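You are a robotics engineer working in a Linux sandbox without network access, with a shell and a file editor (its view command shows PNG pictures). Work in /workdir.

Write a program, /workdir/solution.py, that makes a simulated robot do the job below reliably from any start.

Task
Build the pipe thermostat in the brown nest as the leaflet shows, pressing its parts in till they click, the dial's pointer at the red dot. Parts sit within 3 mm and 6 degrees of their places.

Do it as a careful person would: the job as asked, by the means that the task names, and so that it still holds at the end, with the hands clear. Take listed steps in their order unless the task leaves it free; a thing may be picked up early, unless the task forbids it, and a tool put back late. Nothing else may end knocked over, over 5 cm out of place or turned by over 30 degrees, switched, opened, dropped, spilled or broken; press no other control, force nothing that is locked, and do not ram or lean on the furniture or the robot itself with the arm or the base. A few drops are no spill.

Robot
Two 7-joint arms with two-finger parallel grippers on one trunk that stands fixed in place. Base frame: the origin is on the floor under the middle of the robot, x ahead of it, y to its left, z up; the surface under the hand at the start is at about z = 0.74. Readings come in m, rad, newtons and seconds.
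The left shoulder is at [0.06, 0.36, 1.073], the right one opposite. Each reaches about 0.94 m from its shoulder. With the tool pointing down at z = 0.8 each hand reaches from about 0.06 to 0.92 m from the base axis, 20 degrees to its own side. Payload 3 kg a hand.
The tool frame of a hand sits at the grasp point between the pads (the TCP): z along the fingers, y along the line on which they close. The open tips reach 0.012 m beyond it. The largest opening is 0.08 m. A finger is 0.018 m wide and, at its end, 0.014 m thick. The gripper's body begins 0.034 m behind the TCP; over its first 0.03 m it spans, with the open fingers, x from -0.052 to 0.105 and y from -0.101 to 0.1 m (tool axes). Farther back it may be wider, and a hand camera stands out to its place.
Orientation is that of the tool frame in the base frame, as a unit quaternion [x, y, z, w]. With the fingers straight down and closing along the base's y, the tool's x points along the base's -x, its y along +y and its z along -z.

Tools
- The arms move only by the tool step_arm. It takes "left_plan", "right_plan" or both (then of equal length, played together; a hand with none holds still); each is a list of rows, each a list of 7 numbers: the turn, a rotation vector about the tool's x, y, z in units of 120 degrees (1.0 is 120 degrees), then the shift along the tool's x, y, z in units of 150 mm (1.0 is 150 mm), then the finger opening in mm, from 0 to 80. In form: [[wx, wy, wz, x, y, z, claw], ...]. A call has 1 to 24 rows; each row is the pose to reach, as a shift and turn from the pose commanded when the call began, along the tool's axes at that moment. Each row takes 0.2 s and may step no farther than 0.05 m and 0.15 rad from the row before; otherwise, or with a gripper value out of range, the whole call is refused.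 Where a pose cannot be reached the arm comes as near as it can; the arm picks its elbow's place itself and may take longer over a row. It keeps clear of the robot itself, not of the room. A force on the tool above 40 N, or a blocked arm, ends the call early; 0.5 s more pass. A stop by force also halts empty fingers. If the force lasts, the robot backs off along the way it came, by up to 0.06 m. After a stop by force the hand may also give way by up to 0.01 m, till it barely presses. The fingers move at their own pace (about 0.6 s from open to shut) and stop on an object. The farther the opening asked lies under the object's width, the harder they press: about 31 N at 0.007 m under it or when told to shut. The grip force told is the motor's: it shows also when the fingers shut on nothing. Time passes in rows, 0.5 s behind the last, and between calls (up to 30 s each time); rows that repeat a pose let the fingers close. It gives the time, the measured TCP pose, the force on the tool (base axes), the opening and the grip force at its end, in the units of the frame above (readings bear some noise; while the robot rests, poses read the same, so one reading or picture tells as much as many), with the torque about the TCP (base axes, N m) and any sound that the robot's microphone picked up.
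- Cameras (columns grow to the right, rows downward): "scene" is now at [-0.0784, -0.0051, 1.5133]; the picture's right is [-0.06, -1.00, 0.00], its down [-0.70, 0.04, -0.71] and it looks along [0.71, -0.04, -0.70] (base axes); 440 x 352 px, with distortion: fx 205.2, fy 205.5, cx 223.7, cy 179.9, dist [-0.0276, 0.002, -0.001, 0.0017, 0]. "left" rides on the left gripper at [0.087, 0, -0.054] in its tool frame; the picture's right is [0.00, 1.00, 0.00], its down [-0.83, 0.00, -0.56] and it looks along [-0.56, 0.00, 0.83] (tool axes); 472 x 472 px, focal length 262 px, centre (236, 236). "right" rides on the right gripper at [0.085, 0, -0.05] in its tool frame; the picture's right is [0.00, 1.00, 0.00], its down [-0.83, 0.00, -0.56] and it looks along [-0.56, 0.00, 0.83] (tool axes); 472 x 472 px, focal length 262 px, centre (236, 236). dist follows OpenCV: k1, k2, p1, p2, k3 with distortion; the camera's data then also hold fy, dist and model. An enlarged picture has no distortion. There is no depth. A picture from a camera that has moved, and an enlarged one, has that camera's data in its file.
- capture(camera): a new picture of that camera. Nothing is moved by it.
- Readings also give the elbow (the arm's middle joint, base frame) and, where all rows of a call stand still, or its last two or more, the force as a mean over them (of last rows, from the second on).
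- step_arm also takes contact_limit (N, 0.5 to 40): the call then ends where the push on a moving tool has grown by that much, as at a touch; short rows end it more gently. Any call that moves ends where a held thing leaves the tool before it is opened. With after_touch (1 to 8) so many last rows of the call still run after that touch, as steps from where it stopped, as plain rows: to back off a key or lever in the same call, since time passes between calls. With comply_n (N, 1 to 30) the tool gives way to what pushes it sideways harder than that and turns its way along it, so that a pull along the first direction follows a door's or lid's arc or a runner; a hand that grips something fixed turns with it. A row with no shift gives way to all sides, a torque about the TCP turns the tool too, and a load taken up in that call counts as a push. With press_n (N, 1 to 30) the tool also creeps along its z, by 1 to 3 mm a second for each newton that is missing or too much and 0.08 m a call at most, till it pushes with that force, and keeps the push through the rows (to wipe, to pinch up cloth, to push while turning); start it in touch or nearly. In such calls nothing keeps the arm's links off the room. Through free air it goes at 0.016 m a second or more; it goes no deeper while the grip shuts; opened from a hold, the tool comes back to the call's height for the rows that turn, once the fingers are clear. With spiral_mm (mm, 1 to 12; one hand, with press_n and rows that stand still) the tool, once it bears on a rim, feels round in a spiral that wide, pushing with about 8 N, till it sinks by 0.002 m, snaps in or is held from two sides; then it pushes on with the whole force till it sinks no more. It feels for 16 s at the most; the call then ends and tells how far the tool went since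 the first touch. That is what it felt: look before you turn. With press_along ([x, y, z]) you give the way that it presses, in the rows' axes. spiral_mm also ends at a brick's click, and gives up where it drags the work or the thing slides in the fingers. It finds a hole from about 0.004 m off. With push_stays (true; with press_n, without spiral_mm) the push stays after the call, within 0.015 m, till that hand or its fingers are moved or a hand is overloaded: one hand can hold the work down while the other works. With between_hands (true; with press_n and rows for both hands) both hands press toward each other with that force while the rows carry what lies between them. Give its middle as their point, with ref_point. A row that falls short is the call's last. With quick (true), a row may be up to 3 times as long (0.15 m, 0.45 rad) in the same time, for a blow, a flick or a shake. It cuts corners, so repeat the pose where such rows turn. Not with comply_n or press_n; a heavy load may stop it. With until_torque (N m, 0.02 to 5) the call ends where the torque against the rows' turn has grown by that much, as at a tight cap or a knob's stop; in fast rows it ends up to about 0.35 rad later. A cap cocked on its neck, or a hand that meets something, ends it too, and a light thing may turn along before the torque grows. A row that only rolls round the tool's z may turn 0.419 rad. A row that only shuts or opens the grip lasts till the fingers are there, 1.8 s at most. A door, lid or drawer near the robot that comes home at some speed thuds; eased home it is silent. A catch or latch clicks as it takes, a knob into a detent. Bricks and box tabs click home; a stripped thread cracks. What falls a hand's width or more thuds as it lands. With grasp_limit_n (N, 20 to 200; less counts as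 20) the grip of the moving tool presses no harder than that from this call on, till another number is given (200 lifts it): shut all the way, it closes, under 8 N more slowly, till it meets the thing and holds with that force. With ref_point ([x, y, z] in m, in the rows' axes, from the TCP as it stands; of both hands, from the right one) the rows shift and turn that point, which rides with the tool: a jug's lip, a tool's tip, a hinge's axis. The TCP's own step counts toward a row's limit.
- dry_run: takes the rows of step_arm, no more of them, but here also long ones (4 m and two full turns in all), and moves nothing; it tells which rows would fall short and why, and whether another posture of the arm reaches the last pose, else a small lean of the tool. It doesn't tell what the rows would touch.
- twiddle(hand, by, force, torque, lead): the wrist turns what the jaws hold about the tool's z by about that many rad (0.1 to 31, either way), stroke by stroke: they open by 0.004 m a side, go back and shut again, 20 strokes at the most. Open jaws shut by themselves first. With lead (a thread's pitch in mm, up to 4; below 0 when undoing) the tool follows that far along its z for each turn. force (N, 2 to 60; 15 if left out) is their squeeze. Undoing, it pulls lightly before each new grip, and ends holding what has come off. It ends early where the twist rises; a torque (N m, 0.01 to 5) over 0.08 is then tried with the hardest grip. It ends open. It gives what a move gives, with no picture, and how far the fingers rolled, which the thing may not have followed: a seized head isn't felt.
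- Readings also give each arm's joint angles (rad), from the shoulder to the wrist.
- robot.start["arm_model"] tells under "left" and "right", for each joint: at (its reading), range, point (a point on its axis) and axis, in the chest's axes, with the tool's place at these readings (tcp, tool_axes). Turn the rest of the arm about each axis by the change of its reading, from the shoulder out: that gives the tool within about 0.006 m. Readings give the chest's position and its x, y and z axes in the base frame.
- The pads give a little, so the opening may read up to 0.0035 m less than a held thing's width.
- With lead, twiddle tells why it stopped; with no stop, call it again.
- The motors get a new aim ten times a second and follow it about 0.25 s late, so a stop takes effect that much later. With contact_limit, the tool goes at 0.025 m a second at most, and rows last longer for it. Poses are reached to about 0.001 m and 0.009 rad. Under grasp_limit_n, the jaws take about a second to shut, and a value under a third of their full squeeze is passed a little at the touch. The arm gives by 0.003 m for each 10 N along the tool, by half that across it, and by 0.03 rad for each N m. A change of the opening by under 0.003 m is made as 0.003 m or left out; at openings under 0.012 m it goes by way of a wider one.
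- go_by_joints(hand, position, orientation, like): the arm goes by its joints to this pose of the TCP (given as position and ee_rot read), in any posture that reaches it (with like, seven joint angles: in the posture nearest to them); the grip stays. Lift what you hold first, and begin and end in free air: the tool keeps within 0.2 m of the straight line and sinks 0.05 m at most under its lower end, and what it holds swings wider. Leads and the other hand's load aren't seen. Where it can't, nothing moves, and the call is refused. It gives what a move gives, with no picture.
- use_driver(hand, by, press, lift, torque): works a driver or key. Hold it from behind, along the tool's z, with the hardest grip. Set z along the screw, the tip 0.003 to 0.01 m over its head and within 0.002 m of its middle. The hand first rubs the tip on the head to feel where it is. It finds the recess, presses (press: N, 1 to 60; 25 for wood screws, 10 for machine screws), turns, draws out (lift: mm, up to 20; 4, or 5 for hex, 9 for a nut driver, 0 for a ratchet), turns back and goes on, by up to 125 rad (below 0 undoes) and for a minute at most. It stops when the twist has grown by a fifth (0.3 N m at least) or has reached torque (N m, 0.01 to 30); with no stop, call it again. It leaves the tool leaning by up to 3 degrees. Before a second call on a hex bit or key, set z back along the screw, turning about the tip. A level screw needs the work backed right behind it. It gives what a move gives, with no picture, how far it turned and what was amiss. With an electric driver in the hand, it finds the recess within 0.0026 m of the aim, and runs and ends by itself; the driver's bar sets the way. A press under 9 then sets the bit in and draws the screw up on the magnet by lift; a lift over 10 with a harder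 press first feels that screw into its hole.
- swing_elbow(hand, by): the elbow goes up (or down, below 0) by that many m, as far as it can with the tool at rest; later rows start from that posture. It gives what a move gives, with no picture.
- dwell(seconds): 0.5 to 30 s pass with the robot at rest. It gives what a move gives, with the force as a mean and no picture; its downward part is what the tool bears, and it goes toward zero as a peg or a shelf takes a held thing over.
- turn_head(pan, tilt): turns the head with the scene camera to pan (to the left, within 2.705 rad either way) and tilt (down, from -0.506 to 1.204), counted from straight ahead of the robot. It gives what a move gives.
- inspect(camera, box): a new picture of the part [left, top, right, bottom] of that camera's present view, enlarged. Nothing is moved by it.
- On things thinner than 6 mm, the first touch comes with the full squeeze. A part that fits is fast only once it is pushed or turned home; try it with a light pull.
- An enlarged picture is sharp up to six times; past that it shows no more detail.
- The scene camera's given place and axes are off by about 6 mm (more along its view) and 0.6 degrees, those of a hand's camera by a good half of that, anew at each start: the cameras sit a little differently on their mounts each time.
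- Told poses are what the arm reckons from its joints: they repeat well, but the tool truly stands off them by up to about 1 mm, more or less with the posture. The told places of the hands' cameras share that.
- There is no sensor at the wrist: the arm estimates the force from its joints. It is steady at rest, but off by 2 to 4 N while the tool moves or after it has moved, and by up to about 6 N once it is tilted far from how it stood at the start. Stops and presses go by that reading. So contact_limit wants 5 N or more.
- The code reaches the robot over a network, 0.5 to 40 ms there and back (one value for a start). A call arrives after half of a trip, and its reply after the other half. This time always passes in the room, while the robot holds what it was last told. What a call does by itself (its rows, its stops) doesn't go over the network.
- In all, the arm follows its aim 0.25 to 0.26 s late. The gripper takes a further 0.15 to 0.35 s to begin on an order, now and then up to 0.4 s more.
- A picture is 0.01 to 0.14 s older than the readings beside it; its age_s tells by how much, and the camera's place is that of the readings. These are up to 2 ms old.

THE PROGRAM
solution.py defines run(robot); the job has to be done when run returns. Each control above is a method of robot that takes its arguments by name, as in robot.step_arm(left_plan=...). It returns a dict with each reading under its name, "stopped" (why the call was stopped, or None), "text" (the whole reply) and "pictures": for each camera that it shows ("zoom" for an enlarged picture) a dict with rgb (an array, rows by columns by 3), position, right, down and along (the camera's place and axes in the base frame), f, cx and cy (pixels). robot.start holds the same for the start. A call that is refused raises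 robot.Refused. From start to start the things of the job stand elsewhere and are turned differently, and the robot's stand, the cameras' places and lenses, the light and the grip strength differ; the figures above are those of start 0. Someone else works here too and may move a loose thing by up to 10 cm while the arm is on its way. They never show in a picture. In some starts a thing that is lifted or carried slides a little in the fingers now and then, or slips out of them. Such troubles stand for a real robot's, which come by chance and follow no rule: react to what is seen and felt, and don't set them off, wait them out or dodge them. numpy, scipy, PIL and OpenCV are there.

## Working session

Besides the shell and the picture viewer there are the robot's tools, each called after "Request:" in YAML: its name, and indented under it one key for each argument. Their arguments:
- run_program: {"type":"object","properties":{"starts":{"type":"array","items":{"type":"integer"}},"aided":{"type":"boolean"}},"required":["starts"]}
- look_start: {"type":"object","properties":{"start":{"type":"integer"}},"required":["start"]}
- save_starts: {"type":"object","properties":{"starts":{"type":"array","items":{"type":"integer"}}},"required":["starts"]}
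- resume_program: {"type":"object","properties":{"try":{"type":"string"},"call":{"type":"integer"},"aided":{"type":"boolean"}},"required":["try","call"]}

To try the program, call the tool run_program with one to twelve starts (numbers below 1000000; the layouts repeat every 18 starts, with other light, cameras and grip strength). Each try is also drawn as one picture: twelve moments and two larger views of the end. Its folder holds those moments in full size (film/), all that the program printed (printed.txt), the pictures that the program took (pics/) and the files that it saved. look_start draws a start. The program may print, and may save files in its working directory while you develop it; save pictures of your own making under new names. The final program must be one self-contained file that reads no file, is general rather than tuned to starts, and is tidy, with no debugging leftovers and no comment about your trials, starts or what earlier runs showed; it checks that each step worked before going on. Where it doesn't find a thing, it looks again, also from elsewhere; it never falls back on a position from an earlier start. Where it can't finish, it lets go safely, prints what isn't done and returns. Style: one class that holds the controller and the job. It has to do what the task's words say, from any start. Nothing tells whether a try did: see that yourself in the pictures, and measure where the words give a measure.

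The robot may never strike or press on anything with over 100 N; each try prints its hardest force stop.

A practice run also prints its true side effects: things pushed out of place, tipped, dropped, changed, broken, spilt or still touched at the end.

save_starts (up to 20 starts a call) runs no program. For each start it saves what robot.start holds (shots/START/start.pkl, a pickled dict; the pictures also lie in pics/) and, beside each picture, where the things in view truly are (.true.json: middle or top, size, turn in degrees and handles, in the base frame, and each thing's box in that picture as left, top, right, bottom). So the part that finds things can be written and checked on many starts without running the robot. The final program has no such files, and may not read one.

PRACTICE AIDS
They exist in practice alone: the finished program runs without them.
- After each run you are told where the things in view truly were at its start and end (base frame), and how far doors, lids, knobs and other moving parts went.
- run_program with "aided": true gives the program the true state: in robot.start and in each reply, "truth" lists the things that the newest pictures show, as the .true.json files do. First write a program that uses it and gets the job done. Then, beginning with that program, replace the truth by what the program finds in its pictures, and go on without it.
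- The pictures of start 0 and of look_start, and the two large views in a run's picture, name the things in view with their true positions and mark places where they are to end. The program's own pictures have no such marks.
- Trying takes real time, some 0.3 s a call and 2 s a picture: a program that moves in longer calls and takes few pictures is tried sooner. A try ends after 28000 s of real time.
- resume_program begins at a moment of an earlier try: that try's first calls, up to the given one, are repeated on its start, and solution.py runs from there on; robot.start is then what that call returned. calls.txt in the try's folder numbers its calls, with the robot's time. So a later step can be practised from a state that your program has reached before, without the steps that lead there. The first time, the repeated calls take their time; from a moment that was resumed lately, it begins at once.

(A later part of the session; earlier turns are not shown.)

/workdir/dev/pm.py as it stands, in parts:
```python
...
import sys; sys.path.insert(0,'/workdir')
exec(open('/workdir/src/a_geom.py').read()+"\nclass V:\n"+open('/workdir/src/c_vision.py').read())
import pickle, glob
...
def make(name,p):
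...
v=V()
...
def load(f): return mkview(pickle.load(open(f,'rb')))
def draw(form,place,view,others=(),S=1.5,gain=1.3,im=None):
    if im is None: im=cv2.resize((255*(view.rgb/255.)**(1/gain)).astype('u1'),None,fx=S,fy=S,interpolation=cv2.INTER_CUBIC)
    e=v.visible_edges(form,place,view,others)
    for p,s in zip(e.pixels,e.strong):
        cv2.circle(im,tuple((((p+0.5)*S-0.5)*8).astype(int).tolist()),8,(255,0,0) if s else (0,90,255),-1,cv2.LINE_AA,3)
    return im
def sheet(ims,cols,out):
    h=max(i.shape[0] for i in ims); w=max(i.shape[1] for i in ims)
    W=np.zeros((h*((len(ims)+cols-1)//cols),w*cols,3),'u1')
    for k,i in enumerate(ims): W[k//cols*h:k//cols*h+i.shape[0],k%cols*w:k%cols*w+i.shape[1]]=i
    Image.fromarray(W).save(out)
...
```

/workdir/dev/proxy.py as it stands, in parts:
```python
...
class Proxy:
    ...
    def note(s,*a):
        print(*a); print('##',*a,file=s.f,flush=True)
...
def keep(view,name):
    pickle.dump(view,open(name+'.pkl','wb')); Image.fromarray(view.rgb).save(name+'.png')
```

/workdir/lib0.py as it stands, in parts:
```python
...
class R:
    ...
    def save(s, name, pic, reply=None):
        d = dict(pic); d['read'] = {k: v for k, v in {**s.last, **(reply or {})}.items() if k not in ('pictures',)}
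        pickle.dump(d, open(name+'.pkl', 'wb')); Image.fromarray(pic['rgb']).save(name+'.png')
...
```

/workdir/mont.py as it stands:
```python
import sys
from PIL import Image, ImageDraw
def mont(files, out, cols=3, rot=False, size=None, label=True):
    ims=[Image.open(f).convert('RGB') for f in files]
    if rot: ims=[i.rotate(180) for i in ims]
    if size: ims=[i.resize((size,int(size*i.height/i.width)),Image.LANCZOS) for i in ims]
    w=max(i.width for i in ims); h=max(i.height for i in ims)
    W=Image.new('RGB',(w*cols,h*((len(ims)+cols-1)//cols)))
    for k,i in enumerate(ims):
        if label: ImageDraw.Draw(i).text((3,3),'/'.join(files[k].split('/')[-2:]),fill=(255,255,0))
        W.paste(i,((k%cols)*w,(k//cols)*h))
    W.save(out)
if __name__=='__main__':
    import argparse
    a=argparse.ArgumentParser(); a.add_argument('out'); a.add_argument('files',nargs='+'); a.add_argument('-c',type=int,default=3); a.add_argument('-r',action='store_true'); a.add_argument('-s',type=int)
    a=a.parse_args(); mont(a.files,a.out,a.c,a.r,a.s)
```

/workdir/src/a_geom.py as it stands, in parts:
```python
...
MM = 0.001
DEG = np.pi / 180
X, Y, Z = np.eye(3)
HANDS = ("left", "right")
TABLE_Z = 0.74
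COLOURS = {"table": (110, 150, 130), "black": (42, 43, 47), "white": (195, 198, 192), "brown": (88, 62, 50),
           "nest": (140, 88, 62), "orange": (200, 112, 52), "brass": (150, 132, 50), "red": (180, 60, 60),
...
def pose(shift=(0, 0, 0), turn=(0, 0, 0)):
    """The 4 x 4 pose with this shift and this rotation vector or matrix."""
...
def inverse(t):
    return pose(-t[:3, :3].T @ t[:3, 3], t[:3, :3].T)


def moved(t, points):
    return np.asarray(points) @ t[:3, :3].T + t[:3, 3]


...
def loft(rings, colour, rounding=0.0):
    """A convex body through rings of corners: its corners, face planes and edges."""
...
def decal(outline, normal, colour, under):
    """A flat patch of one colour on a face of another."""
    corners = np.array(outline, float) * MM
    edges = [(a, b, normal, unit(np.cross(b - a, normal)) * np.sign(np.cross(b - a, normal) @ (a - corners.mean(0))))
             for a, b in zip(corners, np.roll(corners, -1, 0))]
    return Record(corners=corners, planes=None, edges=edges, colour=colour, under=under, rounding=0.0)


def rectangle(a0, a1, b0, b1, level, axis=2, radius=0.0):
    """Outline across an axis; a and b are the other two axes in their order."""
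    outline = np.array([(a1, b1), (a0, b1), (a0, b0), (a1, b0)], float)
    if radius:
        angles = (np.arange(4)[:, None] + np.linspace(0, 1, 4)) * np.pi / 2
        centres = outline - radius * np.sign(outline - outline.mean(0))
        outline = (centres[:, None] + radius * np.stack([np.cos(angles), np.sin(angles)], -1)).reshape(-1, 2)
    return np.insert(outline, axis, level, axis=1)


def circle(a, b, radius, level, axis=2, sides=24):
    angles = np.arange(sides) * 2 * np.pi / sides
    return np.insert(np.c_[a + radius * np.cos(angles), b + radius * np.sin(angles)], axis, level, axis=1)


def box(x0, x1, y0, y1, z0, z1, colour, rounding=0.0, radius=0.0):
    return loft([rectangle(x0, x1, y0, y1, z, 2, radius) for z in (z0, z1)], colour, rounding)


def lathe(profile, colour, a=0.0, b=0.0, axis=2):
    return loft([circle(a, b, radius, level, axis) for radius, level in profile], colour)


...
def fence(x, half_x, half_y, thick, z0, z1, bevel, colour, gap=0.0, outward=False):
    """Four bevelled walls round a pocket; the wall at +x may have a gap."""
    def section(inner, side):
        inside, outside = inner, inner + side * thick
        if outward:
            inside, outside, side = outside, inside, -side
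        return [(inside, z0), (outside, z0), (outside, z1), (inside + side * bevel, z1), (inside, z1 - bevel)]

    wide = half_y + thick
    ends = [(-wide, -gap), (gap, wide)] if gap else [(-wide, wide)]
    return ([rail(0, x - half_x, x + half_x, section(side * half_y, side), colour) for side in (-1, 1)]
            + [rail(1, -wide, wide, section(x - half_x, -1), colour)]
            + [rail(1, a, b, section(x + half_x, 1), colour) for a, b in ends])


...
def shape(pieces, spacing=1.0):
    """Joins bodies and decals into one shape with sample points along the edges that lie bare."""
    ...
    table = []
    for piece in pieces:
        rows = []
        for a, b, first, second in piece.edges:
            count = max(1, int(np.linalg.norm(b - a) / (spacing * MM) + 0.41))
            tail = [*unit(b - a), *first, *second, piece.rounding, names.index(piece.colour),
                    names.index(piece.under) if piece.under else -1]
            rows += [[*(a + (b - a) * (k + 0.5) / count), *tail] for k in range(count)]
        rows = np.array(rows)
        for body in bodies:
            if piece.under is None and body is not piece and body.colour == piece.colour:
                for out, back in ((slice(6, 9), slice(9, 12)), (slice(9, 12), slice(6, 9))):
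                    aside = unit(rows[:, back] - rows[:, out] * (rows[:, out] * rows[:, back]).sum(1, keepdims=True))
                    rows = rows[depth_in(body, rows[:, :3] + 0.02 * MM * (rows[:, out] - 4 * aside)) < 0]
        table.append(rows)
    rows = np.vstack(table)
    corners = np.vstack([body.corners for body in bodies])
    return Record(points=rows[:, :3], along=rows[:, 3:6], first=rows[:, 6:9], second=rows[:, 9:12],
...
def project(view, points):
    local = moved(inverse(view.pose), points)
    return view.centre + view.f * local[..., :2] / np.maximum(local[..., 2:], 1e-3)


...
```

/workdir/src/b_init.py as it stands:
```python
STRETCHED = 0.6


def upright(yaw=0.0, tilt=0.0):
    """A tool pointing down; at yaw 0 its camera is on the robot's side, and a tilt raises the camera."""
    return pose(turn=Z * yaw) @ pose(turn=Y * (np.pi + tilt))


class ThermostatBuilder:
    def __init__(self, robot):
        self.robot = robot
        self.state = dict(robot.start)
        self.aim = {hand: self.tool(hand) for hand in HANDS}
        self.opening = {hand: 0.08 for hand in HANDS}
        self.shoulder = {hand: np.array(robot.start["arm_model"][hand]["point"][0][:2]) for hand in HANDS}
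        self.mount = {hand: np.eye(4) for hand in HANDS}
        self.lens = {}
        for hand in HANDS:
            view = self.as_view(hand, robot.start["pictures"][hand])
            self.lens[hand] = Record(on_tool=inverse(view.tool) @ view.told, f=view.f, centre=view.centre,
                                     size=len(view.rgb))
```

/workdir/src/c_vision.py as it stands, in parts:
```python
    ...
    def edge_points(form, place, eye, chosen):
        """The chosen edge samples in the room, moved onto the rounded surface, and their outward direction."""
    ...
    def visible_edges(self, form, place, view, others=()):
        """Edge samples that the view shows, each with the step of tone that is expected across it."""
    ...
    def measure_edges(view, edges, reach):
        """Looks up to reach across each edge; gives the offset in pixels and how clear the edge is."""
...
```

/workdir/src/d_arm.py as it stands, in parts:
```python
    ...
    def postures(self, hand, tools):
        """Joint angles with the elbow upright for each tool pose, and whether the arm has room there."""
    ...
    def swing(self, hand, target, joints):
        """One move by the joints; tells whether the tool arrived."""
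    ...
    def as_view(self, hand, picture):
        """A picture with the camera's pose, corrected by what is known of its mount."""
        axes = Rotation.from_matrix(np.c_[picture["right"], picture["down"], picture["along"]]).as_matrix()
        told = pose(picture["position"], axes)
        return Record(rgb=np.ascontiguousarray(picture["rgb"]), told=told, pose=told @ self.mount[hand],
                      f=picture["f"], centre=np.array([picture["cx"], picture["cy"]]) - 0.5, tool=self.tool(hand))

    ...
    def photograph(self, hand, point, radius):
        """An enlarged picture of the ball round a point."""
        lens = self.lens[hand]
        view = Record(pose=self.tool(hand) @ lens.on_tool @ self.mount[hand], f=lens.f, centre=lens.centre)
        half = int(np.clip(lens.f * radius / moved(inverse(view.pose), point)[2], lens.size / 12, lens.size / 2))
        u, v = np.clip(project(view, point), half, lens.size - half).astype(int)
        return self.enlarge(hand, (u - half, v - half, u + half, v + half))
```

```bash
cd /workdir/dev && cat > pm2.py <<'EOF'
from pm import *
P1=dict(
 nest=dict(hx=87.4,hy=51.6,h=10,r=0.8,ix=56.4,iy=26.4,t=6,rh=15,bv=2,gap=11,sx=81,sy=45,sr=3.8,sh=10.8),
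 base=dict(hx=56,hy=26,rad=4,h=9,fl=3,wx=50.2,wy=20.2,wt=2.5,wh=16,bv=1.2,gap=7.2,gb=1.2,tx=66,ty=10,th=9,cx=-26,cw=16,ch=10,px=20.3,py=14.3,pt=2.7,ph=9,pb=1.5,ng=4.4,sx=10,sr=8.8,sh=12,si=7.5,qx=32,qw=9.3,qh=15.3,qz=9),
 switch=dict(hx=20,hy=14,h=22,r=1.2,nx=24,ny=3.8,nz=8,sx=0,sr=2.8,sh=42,cr=6,chh=25,tz0=11,tz1=19,ty0=4.7,ty1=11,bx=18,by0=8,by1=12,bh=22.3),
 term=dict(hx=9,hy=15,h=22,r=1,pitch=10,hw=2.7,hz=12.1,sx=4.5,sr=2.8),
 pilot=dict(r=6,c=1.1,h1=28,h2=34.2,r2=3.9,h=36.6),
 grom=dict(hy=10,h=18.8,t=3.2,g=2,r=1,ny=6.7,nz=17.7,nz0=0,cz=8.4,r0=7.8,r1=5.3,cx=14),
 cover=dict(hx=56,hy=26,h=28,rad=4,sx=-26,sr=4.9,px=10,pr=6.9,dy=21,dr=2.4,ny=7.5,nz=17),
 dial=dict(r=15.7,h1=14,r2=14.8,h=15.2,pw=1.26,p0=1.9,p1=14.65),
 pad=dict(hx=8.65,z0=-5.8,z1=11.8,rad=4.5,t=9.5,y0=0,gd=1.5,gw=2.35,gz=3,op=80))
def make2(name,p):
    if name not in('base','pad'): return make(name,p)
    p=Record(**p)
    if name=='base':
        out=[box(-p.hx,p.hx,-p.hy,p.hy,0,p.fl,'black',0,p.rad)]
        out+=[loft([np.vstack([rectangle(-p.hx,p.hx,-p.hy,p.hy,z,2,p.rad)[:8],[(-p.hx,p.wy,z),(p.hx,p.wy,z)]])*(1,s,1) for z in (p.fl,p.h)],'black') for s in (-1,1)]
        out+=[box(-p.hx,-p.wx,-p.wy,p.wy,p.fl,p.h,'black'),box(p.wx,p.hx,-p.wy,p.wy,p.fl,p.h,'black')]
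        out+=fence(0,p.wx,p.wy,p.wt,p.h,p.wh,p.bv,'black',p.gap,True)+[box(p.hx-1,p.tx,-p.ty,p.ty,0,p.th,'black',0.8)]
        out+=fence(p.cx,p.px,p.py,p.pt,p.fl,p.ph,p.pb,'black',p.ng)+fence(p.qx,p.qw,p.qh,p.pt,p.fl,p.qz,p.pb,'black')
        out+=[lathe([(p.sr,p.fl),(p.sr,p.sh)],'black',p.sx),decal(rectangle(p.cx-p.cw,p.cx+p.cw,-p.ch,p.ch,p.fl+0.1),Z,'orange','black')]
        return out
    pieces=[]
    tip=[(p.hx-p.rad*(1-np.cos(a)),p.z1-p.rad*(1-np.sin(a))) for a in np.linspace(0,np.pi/2,4)]
    full=[(p.hx,p.z0)]+tip+[(-a,b) for a,b in tip[::-1]]+[(-p.hx,p.z0)]
    for s in (-1,1):
        ring=lambda o,y: np.insert(np.array(o,float),1,s*(p.op/2+y),axis=1)
        pieces+=[loft([ring(full,p.gd+p.y0),ring(full,p.t)],'black'),loft([ring(full,p.t),ring(full,13.6)],'table')]
        for m in (-1,1):
            up=lambda g:[(m*a,b) for a,b in [(p.hx,p.gz+g)]+tip+[(g,p.z1),(g,p.gz+g)]]
            lo=lambda g:[(m*a,b) for a,b in [(p.hx,p.gz-g),(p.hx,p.z0),(g,p.z0),(g,p.gz-g)]]
            pieces+=[loft([ring(o(p.gw),p.y0),ring(o(0),p.gd+p.y0)],'black') for o in (up,lo)]
    return pieces
def cv(view,c): return Record(rgb=view.rgb,pose=view.pose@pose(c[:3],c[3:6]),f=view.f,centre=view.centre)
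def joint(P,items,T,cam,free,reach,sp,others=lambda it:()):
    """items: (shape name, view, pose key, cam key, overrides, view slack mm); T[key]=(pose, dofs)"""
    cols={}; blocks=[]
    def col(k): return cols.setdefault(k,len(cols))
    cache={}
    def form(n,ov,k=None):
        key=(n,str(ov),k)
        if key not in cache: cache[key]=shape(make2(n,{**P[n],**ov,**({k:P[n][k]+1e-3} if k else {})}),sp(n))
        return cache[key]
    def nud(t,f,x): fr=pose(moved(t,f.middle)); return fr@pose(x[:3],x[3:])@inverse(fr)@t
    for i,it in enumerate(items):
        n,w,pk,ck,ov,slack=it
        f=form(n,ov); t,dofs=T[pk]; vw=cv(w,cam[ck]); e=v.visible_edges(f,t,vw,others(it)); off,cl=v.measure_edges(vw,e,reach*MM)
        def d(f_,t_,vw_): return ((project(vw_,v.edge_points(f_,t_,vw_.pose[:3,3],e.chosen)[0])-e.pixels)*e.normals).sum(1)/e.scale/MM
        J={}
        if ck is not None:
            for j in range(6): J[col(('cam',ck,j))]=d(f,t,cv(w,cam[ck]+1e-6*np.eye(6)[j]))/1e-3
        for j in dofs: J[col(('T',pk,j))]=d(f,nud(t,f,1e-6*np.eye(6)[j]),vw)/1e-3
        if slack:
            for j in range(3): J[col(('vw',i,j,slack))]=d(f,pose(1e-6*np.eye(3)[j])@t,vw)/1e-3
        for k in free.get(n,'').split():
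            a=form(n,ov,k)
            if len(a.points)==len(f.points): J[col(('P',n,k))]=d(a,t,vw)/1e-3
        wt=cl**2*np.where(e.strong,1,0.5); blocks.append((n,J,off/e.scale/MM,wt*200/max(wt.sum(),200)))
    N=len(cols); x=np.zeros(N); prior=np.zeros(N); p0=np.zeros(N)
    for k,i in cols.items():
        if k[0]=='cam': prior[i]=1/6**2; p0[i]=cam[k[1]][k[2]]*1000
        elif k[0]=='vw': prior[i]=1/k[3]**2
        elif k[0]=='P': prior[i]=1/0.7**2; p0[i]=P[k[1]][k[2]]-P1[k[1]][k[2]]
        else: prior[i]=1e-4
    for wd in (1,0.5,0.3,0.3):
        H=np.diag(prior); g=-prior*p0; rms={}
        for n,J,r,wt in blocks:
            idx=list(J); A=np.stack([J[i] for i in idx],1); e=r-A@x[idx]; w=wt/(1+(e/(wd*reach))**2)**2/0.3**2
            H[np.ix_(idx,idx)]+=A.T@(w[:,None]*A); g[idx]+=A.T@(w*r); rms.setdefault(n,[]).append(np.sqrt((w*e*e).sum()/w.sum()))
        x=np.linalg.solve(H,g)
    names={it[2]:it for it in items}
    for pk,it in names.items():
        t,dofs=T[pk]; T[pk]=(nud(t,form(it[0],it[4]),np.array([x[cols[('T',pk,j)]]/1000 if j in dofs else 0 for j in range(6)])),dofs)
    for k,i in cols.items():
        if k[0]=='cam': cam[k[1]][k[2]]+=x[i]/1000
        elif k[0]=='P': P[k[1]][k[2]]+=x[i]
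    print(reach,{n:round(float(np.mean(r)),3) for n,r in rms.items()})
    return {i:np.array([x[cols[('vw',i,j,it[5])]] for j in range(3)])/1000 if it[5] else np.zeros(3) for i,it in enumerate(items)}
EOF
cat > fit_pad.py <<'EOF'
from pm2 import *
import copy
P=copy.deepcopy(P1)
rd=pickle.load(open('../runs/007_start0/fing_80l.pkl','rb'))['read']
tool=pose(rd['left_position'],Rotation.from_quat(rd['left_ee_rot']).as_matrix())
items=[]
for n,o in (('fing_80l',80),('fing_80r',80),('fing_30z',30),('fing_50',50.1)):
    w=load(f'../runs/007_start0/{n}.pkl'); w.pose=inverse(tool)@w.pose if not items else items[0][1].pose
    items.append(('pad',w,'pad','L',dict(op=o),0))
items=items[:3]
cam={'L':np.array([-2.32,-0.66,-2.23,1.22,-3.86,-3.95])/1000}; T={'pad':(np.eye(4),[])}
for reach in (0.6,0.5,0.4,0.3,0.3,0.25): joint(P,items,T,cam,dict(pad='hx z0 z1 rad t y0 gd gw'),reach,lambda n:0.5)
print(np.round(cam['L']*1000,2),{k:round(float(x),2) for k,x in P['pad'].items()})
sheet([draw(shape(make2('pad',{**P['pad'],**it[4]}),0.7),np.eye(4),cv(it[1],cam['L']),S=1.2) for it in items],3,'../view/m.png')
EOF
python fit_pad.py
```

```text
0.6 {'pad': 0.054}
0.5 {'pad': 0.05}
0.4 {'pad': 0.044}
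0.3 {'pad': 0.038}
0.3 {'pad': 0.038}
0.25 {'pad': 0.034}
[-2.32 -0.75 -2.1  -0.03 -3.63 -4.24] {'hx': 8.79, 'z0': -5.81, 'z1': 11.72, 'rad': 4.34, 't': 9.49, 'y0': -0.0, 'gd': 1.54, 'gw': 2.19, 'gz': 3.0, 'op': 80.0}
```

View /workdir/view/m.png

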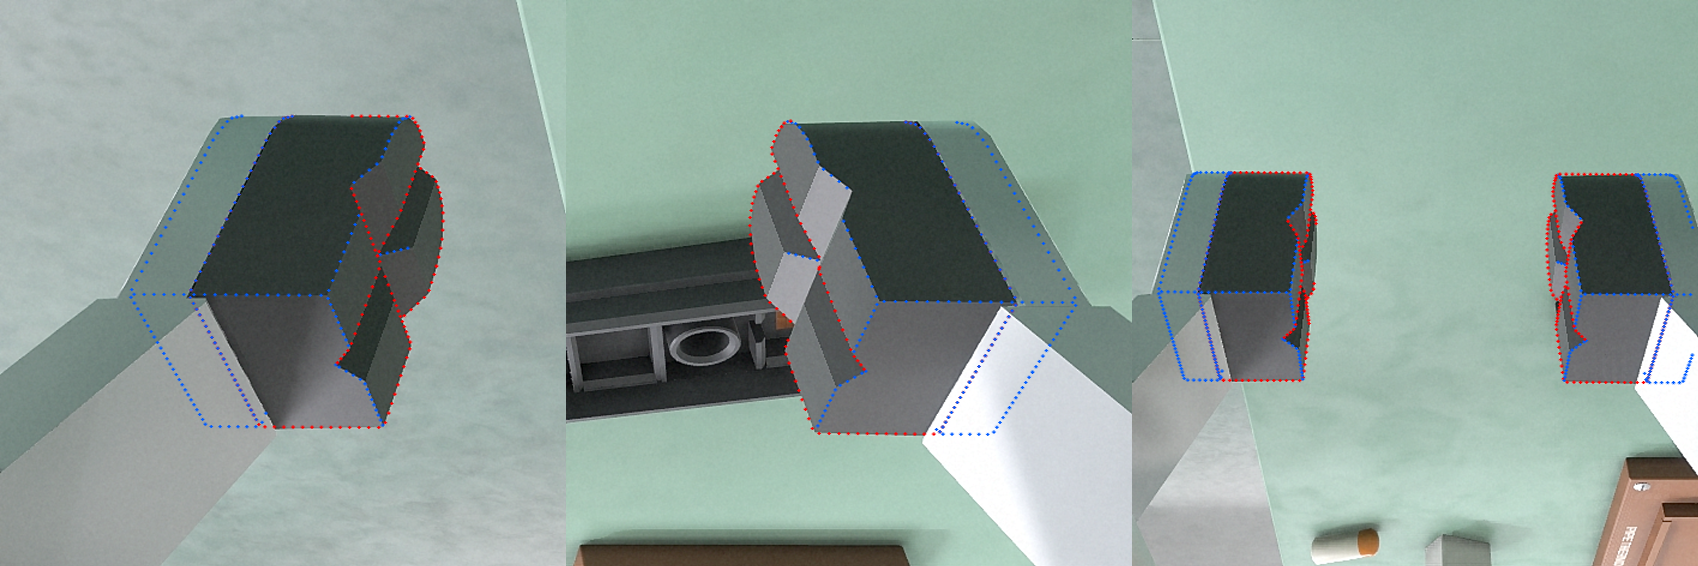

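```bash
cd /workdir/dev && sed -i "s/pad=dict(hx=8.65,z0=-5.8,z1=11.8,rad=4.5,t=9.5,y0=0,gd=1.5,gw=2.35,gz=3,op=80)/pad=dict(hx=8.78,z0=-5.8,z1=11.72,rad=4.35,t=9.5,y0=0,gd=1.54,gw=2.2,gz=3,op=80)/" pm2.py && cat > fit_all.py <<'EOF'
from pm2 import *
import copy,os
init=pickle.load(open('init.pkl','rb')); _,T0,_=pickle.load(open('dims.pkl','rb'))
hand=dict(nest='R',base='L',switch='L',term='L',pilot='R',grom='R',cover='R',dial='R')
rd=pickle.load(open('../runs/007_start0/fing_80l.pkl','rb'))['read']
tool=pose(rd['left_position'],Rotation.from_quat(rd['left_ee_rot']).as_matrix())
items=[]
for n,o in (('fing_80l',80),('fing_80r',80),('fing_30z',30)):
    w=load(f'../runs/007_start0/{n}.pkl'); w.pose=inverse(tool)@w.pose if not items else items[0][1].pose
    items.append(('pad',w,'pad','L',dict(op=o),0))
rec=lambda n: pickle.load(open(f'../runs/009_start0/{n}.pkl','rb'))
for n,o in (('dial_held',30.3),('grommet_held',19.6)):
    w=rec(n); w.pose=inverse(w.tool)@w.told; items.append(('pad',w,'pad','R',dict(op=o),0))
names={}
for f in init:
    n=init[f][0]
    h=hand[n] if not f.endswith('topl.pkl') else 'L'
    if f.endswith('topr.pkl') or f.endswith('topl.pkl'): continue
    items.append((n,load(f),n,h,{},0.4)); names[len(items)-1]=os.path.basename(f)
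for n in ('nest_low','nest_low2'): items.append(('nest',rec(n),'nestL','L',{},0.05)); names[len(items)-1]=n
if os.path.exists('all.pkl'): P,T,cam=pickle.load(open('all.pkl','rb'))
else:
    P=copy.deepcopy(P1); cam={'L':np.array([-2.32,-0.75,-2.1,0,-3.63,-4.24])/1000,'R':np.array([-0.89,1.77,-11.45,0.62,5.91,-8.61])/1000,None:np.zeros(6)}
    T={k:(t,[0,1,2,5]) for k,t in T0.items()}; T['pad']=(np.eye(4),[]); T['nestL']=(pose([-0.001,-0.001,0])@T0['nest'],[0,1,2,5])
free=dict(nest='hx hy h t rh bv gap sx sy sr sh',base='rad fl wx wy wt tx ty cx cw ch sx sr sh qx qz ph px py qw qh pt',switch='nx ny nz sx sr sh cr chh tz0 tz1 ty0 ty1 r',term='pitch hw hz sx sr r',pilot='r c h1 h2 r2 h',grom='hy h t g ny nz cz r0 r1 cx r',cover='rad sx sr px pr dy dr',dial='r h1 r2 h pw p0 p1')
sp=lambda n:1.5 if n in('nest','base','cover') else 0.7
if __name__=='__main__':
  for reach in [float(a) for a in sys.argv[2:]]: sl=joint(P,items,T,cam,free if int(sys.argv[1]) else {},reach,sp)
  pickle.dump((P,T,cam),open('all.pkl','wb'))
  print({k:np.round(c*1000,2).tolist() for k,c in cam.items()})
  for n in T:
    m=n if n in P else 'nest'
    f=shape(make2(m,P[m])); print(n,np.round(moved(T[n][0],f.middle)*1000,1),'low %.2f'%(moved(T[n][0],f.corners)[:,2].min()*1000),' '.join('%s=%.2f'%(k,P[m][k]) for k in free.get(n,'').split()))
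    print('    ',[np.round(sl[i]*1000,1).tolist() for i,it in enumerate(items) if it[2]==n])
  for i,it in enumerate(items):
    Image.fromarray(draw(shape(make2(it[0],{**P[it[0]],**it[4]}),sp(it[0])),pose(sl[i])@T[it[2]][0],cv(it[1],cam[it[3]]))).save(f'../view/d_{names.get(i,"pad%d"%i).split(".")[0]}.png')
EOF
rm -f all.pkl ../view/d_*; time python fit_all.py 0 2 1.5 1 0.7 0.5
```

```text
2.0 {'pad': 0.304, 'nest': 0.216, 'base': 0.299, 'switch': 0.164, 'term': 0.14, 'pilot': 0.084, 'grom': 0.137, 'cover': 0.083, 'dial': 0.115}
1.5 {'pad': 0.223, 'nest': 0.182, 'base': 0.239, 'switch': 0.124, 'term': 0.12, 'pilot': 0.075, 'grom': 0.107, 'cover': 0.068, 'dial': 0.094}
1.0 {'pad': 0.142, 'nest': 0.138, 'base': 0.173, 'switch': 0.087, 'term': 0.092, 'pilot': 0.059, 'grom': 0.082, 'cover': 0.058, 'dial': 0.073}
0.7 {'pad': 0.098, 'nest': 0.108, 'base': 0.131, 'switch': 0.069, 'term': 0.075, 'pilot': 0.049, 'grom': 0.065, 'cover': 0.053, 'dial': 0.061}
0.5 {'pad': 0.073, 'nest': 0.081, 'base': 0.103, 'switch': 0.059, 'term': 0.065, 'pilot': 0.042, 'grom': 0.053, 'cover': 0.048, 'dial': 0.052}
{'L': [-2.56, -1.04, -1.93, -3.24, -1.24, -4.06], 'R': [-0.85, 2.16, -11.54, 0.67, 5.24, -4.94], None: [0.0, 0.0, 0.0, 0.0, 0.0, 0.0]}
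nest [771.2 -13.8 748.8] low 741.19 hx=87.40 hy=51.60 h=10.00 t=6.00 rh=15.00 bv=2.00 gap=11.00 sx=81.00 sy=45.00 sr=3.80 sh=10.80
     [[-0.0, 0.0, 0.2], [0.0, -0.4, 0.2], [0.1, 0.0, -0.5], [-0.2, 0.3, 0.2]]
base [733.6 208.2 747.7] low 739.65 rad=4.00 fl=3.00 wx=50.20 wy=20.20 wt=2.50 tx=66.00 ty=10.00 cx=-26.00 cw=16.00 ch=10.00 sx=10.00 sr=8.80 sh=12.00 qx=32.00 qz=9.00 ph=9.00 px=20.30 py=14.30 qw=9.30 qh=15.30 pt=2.70
     [[-0.1, -0.1, -0.0], [0.0, -0.1, 0.1], [0.2, -0.0, -0.0], [0.0, 0.0, -0.0], [-0.2, 0.2, -0.0]]
switch [844.3 357.9 754.4] low 740.32 nx=24.00 ny=3.80 nz=8.00 sx=0.00 sr=2.80 sh=42.00 cr=6.00 chh=25.00 tz0=11.00 tz1=19.00 ty0=4.70 ty1=11.00 r=1.20
     [[0.3, -0.0, -0.1], [-0.3, 0.2, -0.1], [-0.2, -0.2, 0.2], [0.2, -0.2, 0.1], [-0.1, 0.3, -0.1]]
term [640.8 -34.4 749.4] low 740.41 pitch=10.00 hw=2.70 hz=12.10 sx=4.50 sr=2.80 r=1.00
     [[-0.3, 0.0, -0.1], [-0.1, 0.4, -0.0], [0.2, 0.1, -0.2], [0.1, -0.6, 0.0], [0.1, 0.1, 0.3]]
pilot [580.8 -17.4 747. ] low 741.00 r=6.00 c=1.10 h1=28.00 h2=34.20 r2=3.90 h=36.60
     [[-0.2, 0.2, -0.1], [0.3, -0.1, -0.2], [0.1, -0.0, 0.3], [0.0, 0.1, -0.1], [-0.2, -0.2, 0.1]]
grom [ 664.5 -146.7  750. ] low 740.62 hy=10.00 h=18.80 t=3.20 g=2.00 ny=6.70 nz=17.70 cz=8.40 r0=7.80 r1=5.30 cx=14.00 r=1.00
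     [[0.1, -0.1, 0.2], [-0.3, -0.1, 0.1], [-0.1, -0.1, 0.0], [0.4, 0.2, 0.1], [0.1, 0.1, -0.3], [0.1, -0.2, -0.1], [-0.3, 0.2, -0.1]]
cover [ 801.2 -392.9  754.9] low 740.93 rad=4.00 sx=-26.00 sr=4.90 px=10.00 pr=6.90 dy=21.00 dr=2.40
     [[-0.2, 0.1, 0.4], [0.1, -0.2, 0.2], [-0.2, -0.1, -0.3], [-0.0, -0.1, -0.3], [0.2, 0.3, 0.0]]
dial [ 738.  -224.5  748.6] low 740.95 r=15.70 h1=14.00 r2=14.80 h=15.20 pw=1.26 p0=1.90 p1=14.65
     [[-0.1, 0.1, 0.1], [0.1, -0.2, -0.1], [0.0, -0.2, 0.1], [-0.0, 0.0, -0.1], [-0.1, 0.3, -0.0]]
pad [0. 0. 3.] low -5.80 
     [[0.0, 0.0, 0.0], [0.0, 0.0, 0.0], [0.0, 0.0, 0.0], [0.0, 0.0, 0.0], [0.0, 0.0, 0.0]]
nestL [768.9 -15.3 748.4] low 740.80 
     [[0.0, -0.0, 0.0], [-0.0, 0.0, -0.0]]
real	0m18.501s
user	0m18.868s
sys	0m0.418s
```

```bash
cd /workdir/dev && python fit_all.py 1 1 0.7 0.7 0.5 0.4 && cd .. && python mont.py view/m.png view/d_base_top.png view/d_base_0.png view/d_base_90.png view/d_nest_low2.png view/d_nest_90.png view/d_nest_top.png -c 3 -s 640
```

```text
1.0 {'pad': 0.133, 'nest': 0.096, 'base': 0.125, 'switch': 0.087, 'term': 0.106, 'pilot': 0.052, 'grom': 0.081, 'cover': 0.056, 'dial': 0.072}
0.7 {'pad': 0.094, 'nest': 0.08, 'base': 0.094, 'switch': 0.069, 'term': 0.086, 'pilot': 0.04, 'grom': 0.064, 'cover': 0.051, 'dial': 0.057}
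0.7 {'pad': 0.094, 'nest': 0.079, 'base': 0.089, 'switch': 0.069, 'term': 0.085, 'pilot': 0.04, 'grom': 0.064, 'cover': 0.051, 'dial': 0.058}
0.5 {'pad': 0.071, 'nest': 0.066, 'base': 0.076, 'switch': 0.06, 'term': 0.058, 'pilot': 0.033, 'grom': 0.053, 'cover': 0.047, 'dial': 0.049}
0.4 {'pad': 0.06, 'nest': 0.057, 'base': 0.068, 'switch': 0.051, 'term': 0.045, 'pilot': 0.029, 'grom': 0.046, 'cover': 0.043, 'dial': 0.044}
{'L': [-2.53, -0.91, -2.0, -1.83, -1.53, -4.06], 'R': [-0.89, 2.18, -11.64, 1.15, 5.49, -5.45], None: [0.0, 0.0, 0.0, 0.0, 0.0, 0.0]}
nest [771.3 -13.9 748.8] low 740.68 hx=87.72 hy=51.84 h=9.84 t=6.21 rh=16.07 bv=2.05 gap=11.03 sx=81.02 sy=45.09 sr=3.96 sh=10.40
     [[0.2, 0.1, 0.1], [-0.1, -0.5, -0.2], [0.1, -0.1, -0.2], [-0.2, 0.4, 0.3]]
base [733.6 208.1 747.5] low 739.45 rad=3.62 fl=4.00 wx=49.95 wy=19.63 wt=2.92 tx=66.19 ty=10.00 cx=-26.14 cw=16.16 ch=10.13 sx=10.12 sr=8.91 sh=11.77 qx=32.19 qz=10.13 ph=10.09 px=20.39 py=14.40 qw=9.36 qh=15.38 pt=2.77
     [[-0.0, -0.1, -0.0], [0.0, -0.2, 0.1], [0.0, -0.1, 0.0], [0.0, 0.0, -0.0], [-0.0, 0.3, -0.1]]
switch [844.3 357.9 754. ] low 740.00 nx=24.06 ny=3.92 nz=8.03 sx=0.05 sr=2.79 sh=42.10 cr=6.05 chh=25.18 tz0=10.92 tz1=19.07 ty0=4.67 ty1=10.95 r=1.03
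     [[0.2, -0.1, -0.1], [-0.3, 0.1, -0.0], [-0.1, -0.2, 0.2], [0.2, -0.1, 0.0], [-0.1, 0.3, -0.0]]
term [640.8 -34.4 749. ] low 739.95 pitch=10.04 hw=2.64 hz=12.35 sx=4.61 sr=2.77 r=0.79
     [[-0.2, -0.0, -0.1], [-0.2, 0.2, -0.1], [0.1, 0.2, -0.1], [0.1, -0.4, -0.1], [0.1, 0.1, 0.4]]
pilot [580.8 -17.4 746.7] low 740.65 r=6.05 c=1.09 h1=28.04 h2=34.15 r2=3.86 h=36.61
     [[-0.2, 0.1, -0.1], [0.2, -0.0, -0.1], [0.2, 0.0, 0.2], [-0.1, 0.1, -0.1], [-0.2, -0.1, 0.0]]
grom [ 664.5 -146.7  750. ] low 740.59 hy=9.98 h=18.78 t=3.23 g=1.97 ny=6.69 nz=17.75 cz=8.40 r0=7.85 r1=5.27 cx=14.03 r=1.00
     [[0.1, -0.1, 0.1], [-0.3, -0.0, 0.1], [-0.1, -0.1, -0.0], [0.3, 0.2, 0.1], [0.2, 0.1, -0.2], [0.1, -0.3, 0.0], [-0.2, 0.2, -0.0]]
cover [ 801.2 -392.9  754.9] low 740.93 rad=3.82 sx=-26.04 sr=4.89 px=9.93 pr=6.89 dy=21.05 dr=2.42
     [[-0.2, 0.2, 0.3], [0.0, -0.1, 0.2], [-0.1, -0.2, -0.3], [-0.0, -0.1, -0.3], [0.3, 0.2, 0.1]]
dial [ 738.  -224.5  748.2] low 740.61 r=15.75 h1=14.07 r2=14.79 h=15.26 pw=1.26 p0=1.94 p1=14.66
     [[-0.0, 0.0, 0.1], [0.1, -0.1, -0.1], [0.1, -0.2, 0.1], [-0.1, -0.0, -0.1], [-0.0, 0.3, -0.1]]
pad [0. 0. 3.] low -5.80 
     [[0.0, 0.0, 0.0], [0.0, 0.0, 0.0], [0.0, 0.0, 0.0], [0.0, 0.0, 0.0], [0.0, 0.0, 0.0]]
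nestL [769.6 -15.4 748.4] low 740.31 
     [[0.0, -0.0, 0.0], [-0.0, 0.0, -0.0]]
```

View /workdir/view/m.png

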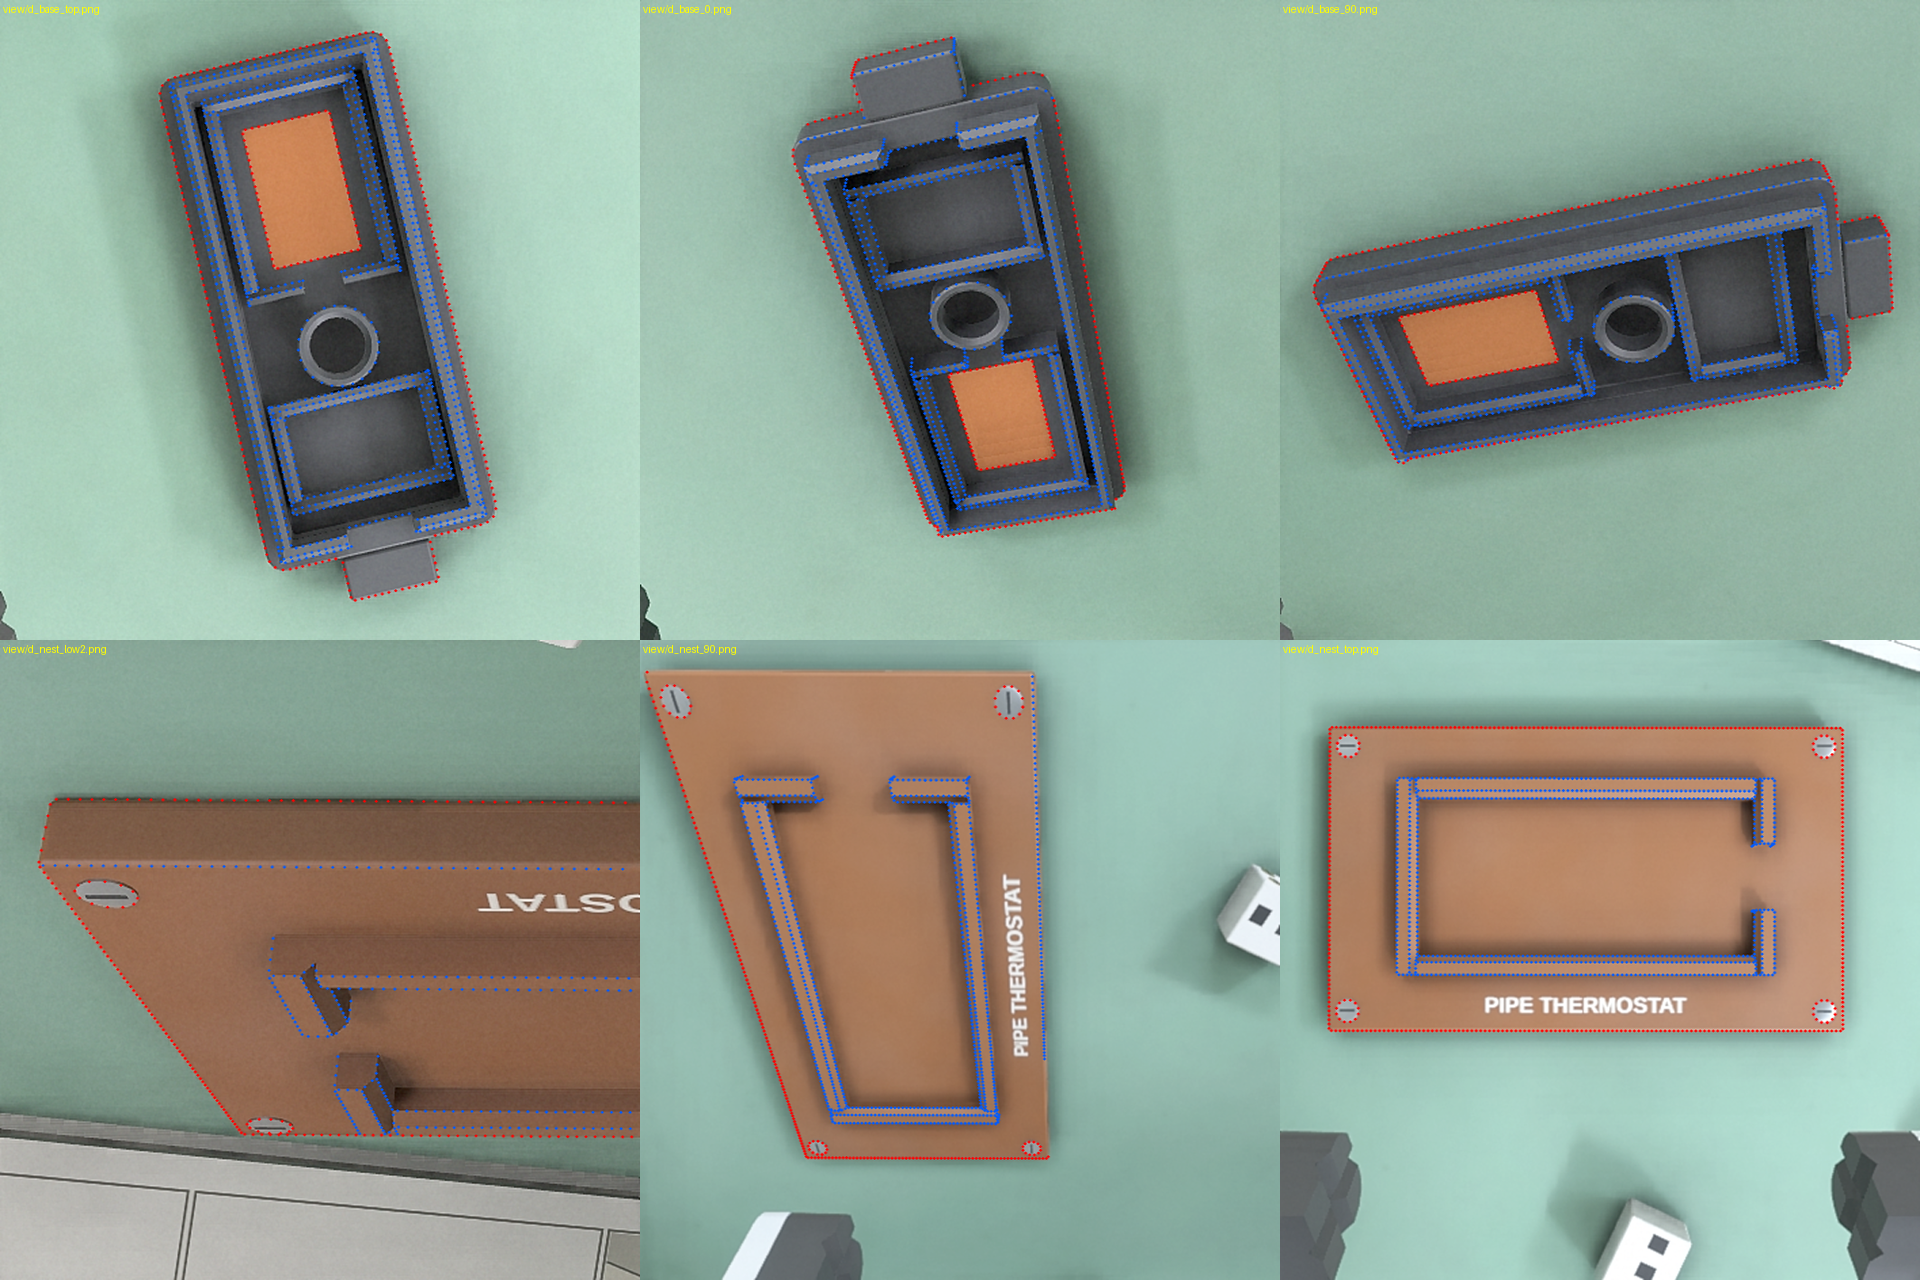

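```bash
cd /workdir && cat > src/a_parts.py <<'EOF'


# ------------------------------------------------------------------------------ the things

def nest_shape():
    screws = [decal(circle(81 * a, 45 * b, 3.95, 10.4, sides=12), Z, "steel", "nest") for a in SIDES for b in SIDES]
    return shape([box(-87.7, 87.7, -51.8, 51.8, 0, 10, "nest", 0.8), *screws,
                  *fence(0, 56.4, 26.4, 6.1, 10, 16, 2, "nest", 11)], 2.0)


def leaflet_shape():
    return shape([box(0, 6, -210, 210, 0, 297, "white")], 6.0)


def base_shape():
    def flank(z):
        return np.vstack([rectangle(-56, 56, -26, 26, z, 2, 3.8)[:8], [(-56, 19.7, z), (56, 19.7, z)]])

    return shape([box(-56, 56, -26, 26, 0, 4, "black", radius=3.8), box(55, 66, -10, 10, 0, 9, "black", 0.8),
                  *[loft([flank(z) * (1, side, 1) for z in (4, 9)], "black") for side in SIDES],
                  *[box(49.7 * side, 56 * side, -19.7, 19.7, 4, 9, "black") for side in SIDES],
                  *fence(0, 49.7, 19.7, 3, 9, 16, 1.2, "black", 7.2, outward=True),
                  *fence(-26, 20.3, 14.3, 2.8, 4, 10, 1.5, "black", 4.4), *fence(32, 9.3, 15.3, 2.8, 4, 10, 1.5, "black"),
                  lathe([(8.9, 4), (8.9, 12)], "black", 10),
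                  decal(rectangle(-42.1, -9.9, -10.1, 10.1, 4.1), Z, "orange", "black")], 1.5)


def switch_shape():
    tabs = [decal(rectangle(4.7 * side, 11 * side, 11, 19, 20.2, 0), X, "brass", "brown") for side in SIDES]
    return shape([box(-20, 20, -14, 14, 0, 22, "brown", 1), box(19, 24, -3.9, 3.9, 0, 8, "brown", 0.5), *tabs,
                  lathe([(6, 22), (6, 25.1)], "brass"), lathe([(2.8, 25.1), (2.8, 41), (1.9, 42)], "brass")], 0.8)


def terminal_shape():
    marks = []
    for side in SIDES:
        for y in (-10, 0, 10):
            marks += [decal(rectangle(y - 2.65, y + 2.65, 9.7, 15, 9.05 * side, 0), side * X, "black", "white"),
                      decal(circle(4.6 * side, y, 2.8, 22.3, sides=12), Z, "brass", "white")]
    return shape([box(-9, 9, -15, 15, 0, 22, "white", 0.8), *marks], 0.8)


def pilot_shape():
    return shape([lathe([(4.95, 0), (6.05, 1.1), (6.05, 28)], "white"),
                  lathe([(6.05, 28), (6.05, 34.15), (3.9, 36.6)], "orange")], 0.8)


def grommet_shape():
    return shape([*[box(2 * side, 5.2 * side, -10, 10, 0, 18.8, "black", 1) for side in SIDES],
                  box(-2, 2, -6.7, 6.7, 0, 17.7, "black"), lathe([(7.85, 5.2), (5.3, 14)], "black", 0, 8.4, 0)], 0.7)


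def cover_shape():
    return shape([box(-56, 56, -26, 26, 0, 28, "white", radius=3.8), decal(circle(-26, 0, 4.9, 28), Z, "black", "white"),
                  decal(circle(10, 0, 6.9, 28), Z, "black", "white"),
                  decal(circle(-26, 21, 2.4, 28, sides=12), Z, "red", "white")], 1.5)


def dial_shape():
    return shape([lathe([(15.75, 0), (15.75, 14.05), (14.8, 15.25)], "black"),
                  decal(rectangle(-1.26, 1.26, 1.9, 14.65, 15.35), Z, "white", "black")], 0.7)


def finger_shape(opening):
    """The two grooved pads and the fingers behind them, in the tool's frame."""
    tip = [(4.43 + 4.35 * np.cos(a), 7.37 + 4.35 * np.sin(a)) for a in np.linspace(0, np.pi / 2, 4)]
    outline = [(8.78, -5.8), *tip, *[(-x, z) for x, z in tip[::-1]], (-8.78, -5.8)]

    def ring(corners, y, mirror=1):
        return np.insert(np.array(corners) * (mirror, 1), 1, side * (opening / MM / 2 + y), axis=1)

    def quarters(groove):
        return ([(8.78, 3 + groove), *tip, (groove, 11.72), (groove, 3 + groove)],
                [(8.78, 3 - groove), (8.78, -5.8), (groove, -5.8), (groove, 3 - groove)])

    def band(z, inner, outer, half):
        return rectangle(-half, half, side * (opening / MM / 2 + inner), side * (opening / MM / 2 + outer), z)

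    pieces = []
    for side in SIDES:
        pieces += [loft([ring(face, 0, mirror), ring(foot, 1.54, mirror)], "black")
                   for face, foot in zip(quarters(2.2), quarters(0)) for mirror in SIDES]
        pieces += [loft([ring(outline, 1.54), ring(outline, 9.5)], "black"),
                   *[screen(loft(rings, "table")) for rings in (
                       [ring(outline, 9.5), ring(outline, 14.3)], [band(-5.8, 8.5, 16, 8.8), band(-24, 17, 28, 10.5)],
                       [band(-24, 8, 28, 10.5), band(-36, 0, 28, 10.5)])]]
    return shape(pieces, 0.7)
EOF
python - <<'EOF'
s=open('/workdir/src/a_geom.py').read()
s=s.replace('HANDS = ("left", "right")\n','HANDS = ("left", "right")\nSIDES = (-1, 1)\n')
s=s.replace('''def rectangle(a0''','''def screen(body):
    """A body that hides things, but whose own edges are not looked for."""
    body.edges = []
    return body


def rectangle(a0''')
s=s.replace("        rows = np.array(rows)\n        for body in bodies:","        rows = np.reshape(rows, (-1, 15))\n        for body in bodies:")
s=s.replace("for side in (-1, 1)]","for side in SIDES]")
open('/workdir/src/a_geom.py','w').write(s)
EOF
cat > dev/exp2.py <<'EOF'
def run(robot):
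    robot=Proxy(robot); s=ThermostatBuilder(robot)
    def go(h,T):
        q,ok=s.postures(h,T); r=s.swing(h,T,q[0])
        if not r or not ok[0]: robot.note('go',ok,r,np.round(q,2))
    def at(p,yaw=0,tilt=0): return pose(p)@upright(yaw*DEG,tilt*DEG)
    def full(h): return s.as_view(h,robot.capture(camera=h)['pictures'][h])
    def pads(h):
        for k,sd in enumerate(SIDES): keep(s.photograph(h,moved(s.tool(h),[0,sd*0.045,0.003]),0.026),f'pad_{h}{k}')
    go('right',at([0.655,-0.33,1.0],0,25)); keep(full('right'),'sv0'); pads('right')
    go('right',at([0.42,-0.36,1.0]))
    go('left',at([0.655,0.33,1.0],0,25)); keep(full('left'),'sv2'); pads('left')
    go('left',at([0.655,0.03,1.0],0,25)); keep(full('left'),'sv1')
    go('left',at([0.58,0.05,1.0],0,5)); keep(full('left'),'sv3')
    pickle.dump((robot.truth,robot.start),open('truth.pkl','wb'))
EOF
cat src/a_geom.py src/a_parts.py > /tmp/x.py; printf '\n\n' >> /tmp/x.py; cat /tmp/x.py src/b_init.py src/d_arm.py src/c_vision.py dev/proxy.py dev/exp2.py > solution.py; python -c "
import solution as s,time
t=time.time()
for f in (s.nest_shape,s.leaflet_shape,s.base_shape,s.switch_shape,s.terminal_shape,s.pilot_shape,s.grommet_shape,s.cover_shape,s.dial_shape,lambda:s.finger_shape(0.08)):
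    r=f(); print(len(r.points),len(r.planes),round(time.time()-t,2))"
```

```text
1170 41 0.01
480 6 0.02
1937 184 0.07
1339 88 0.08
656 6 0.09
1416 100 0.1
820 44 0.11
788 18 0.11
980 50 0.12
832 132 0.14
```

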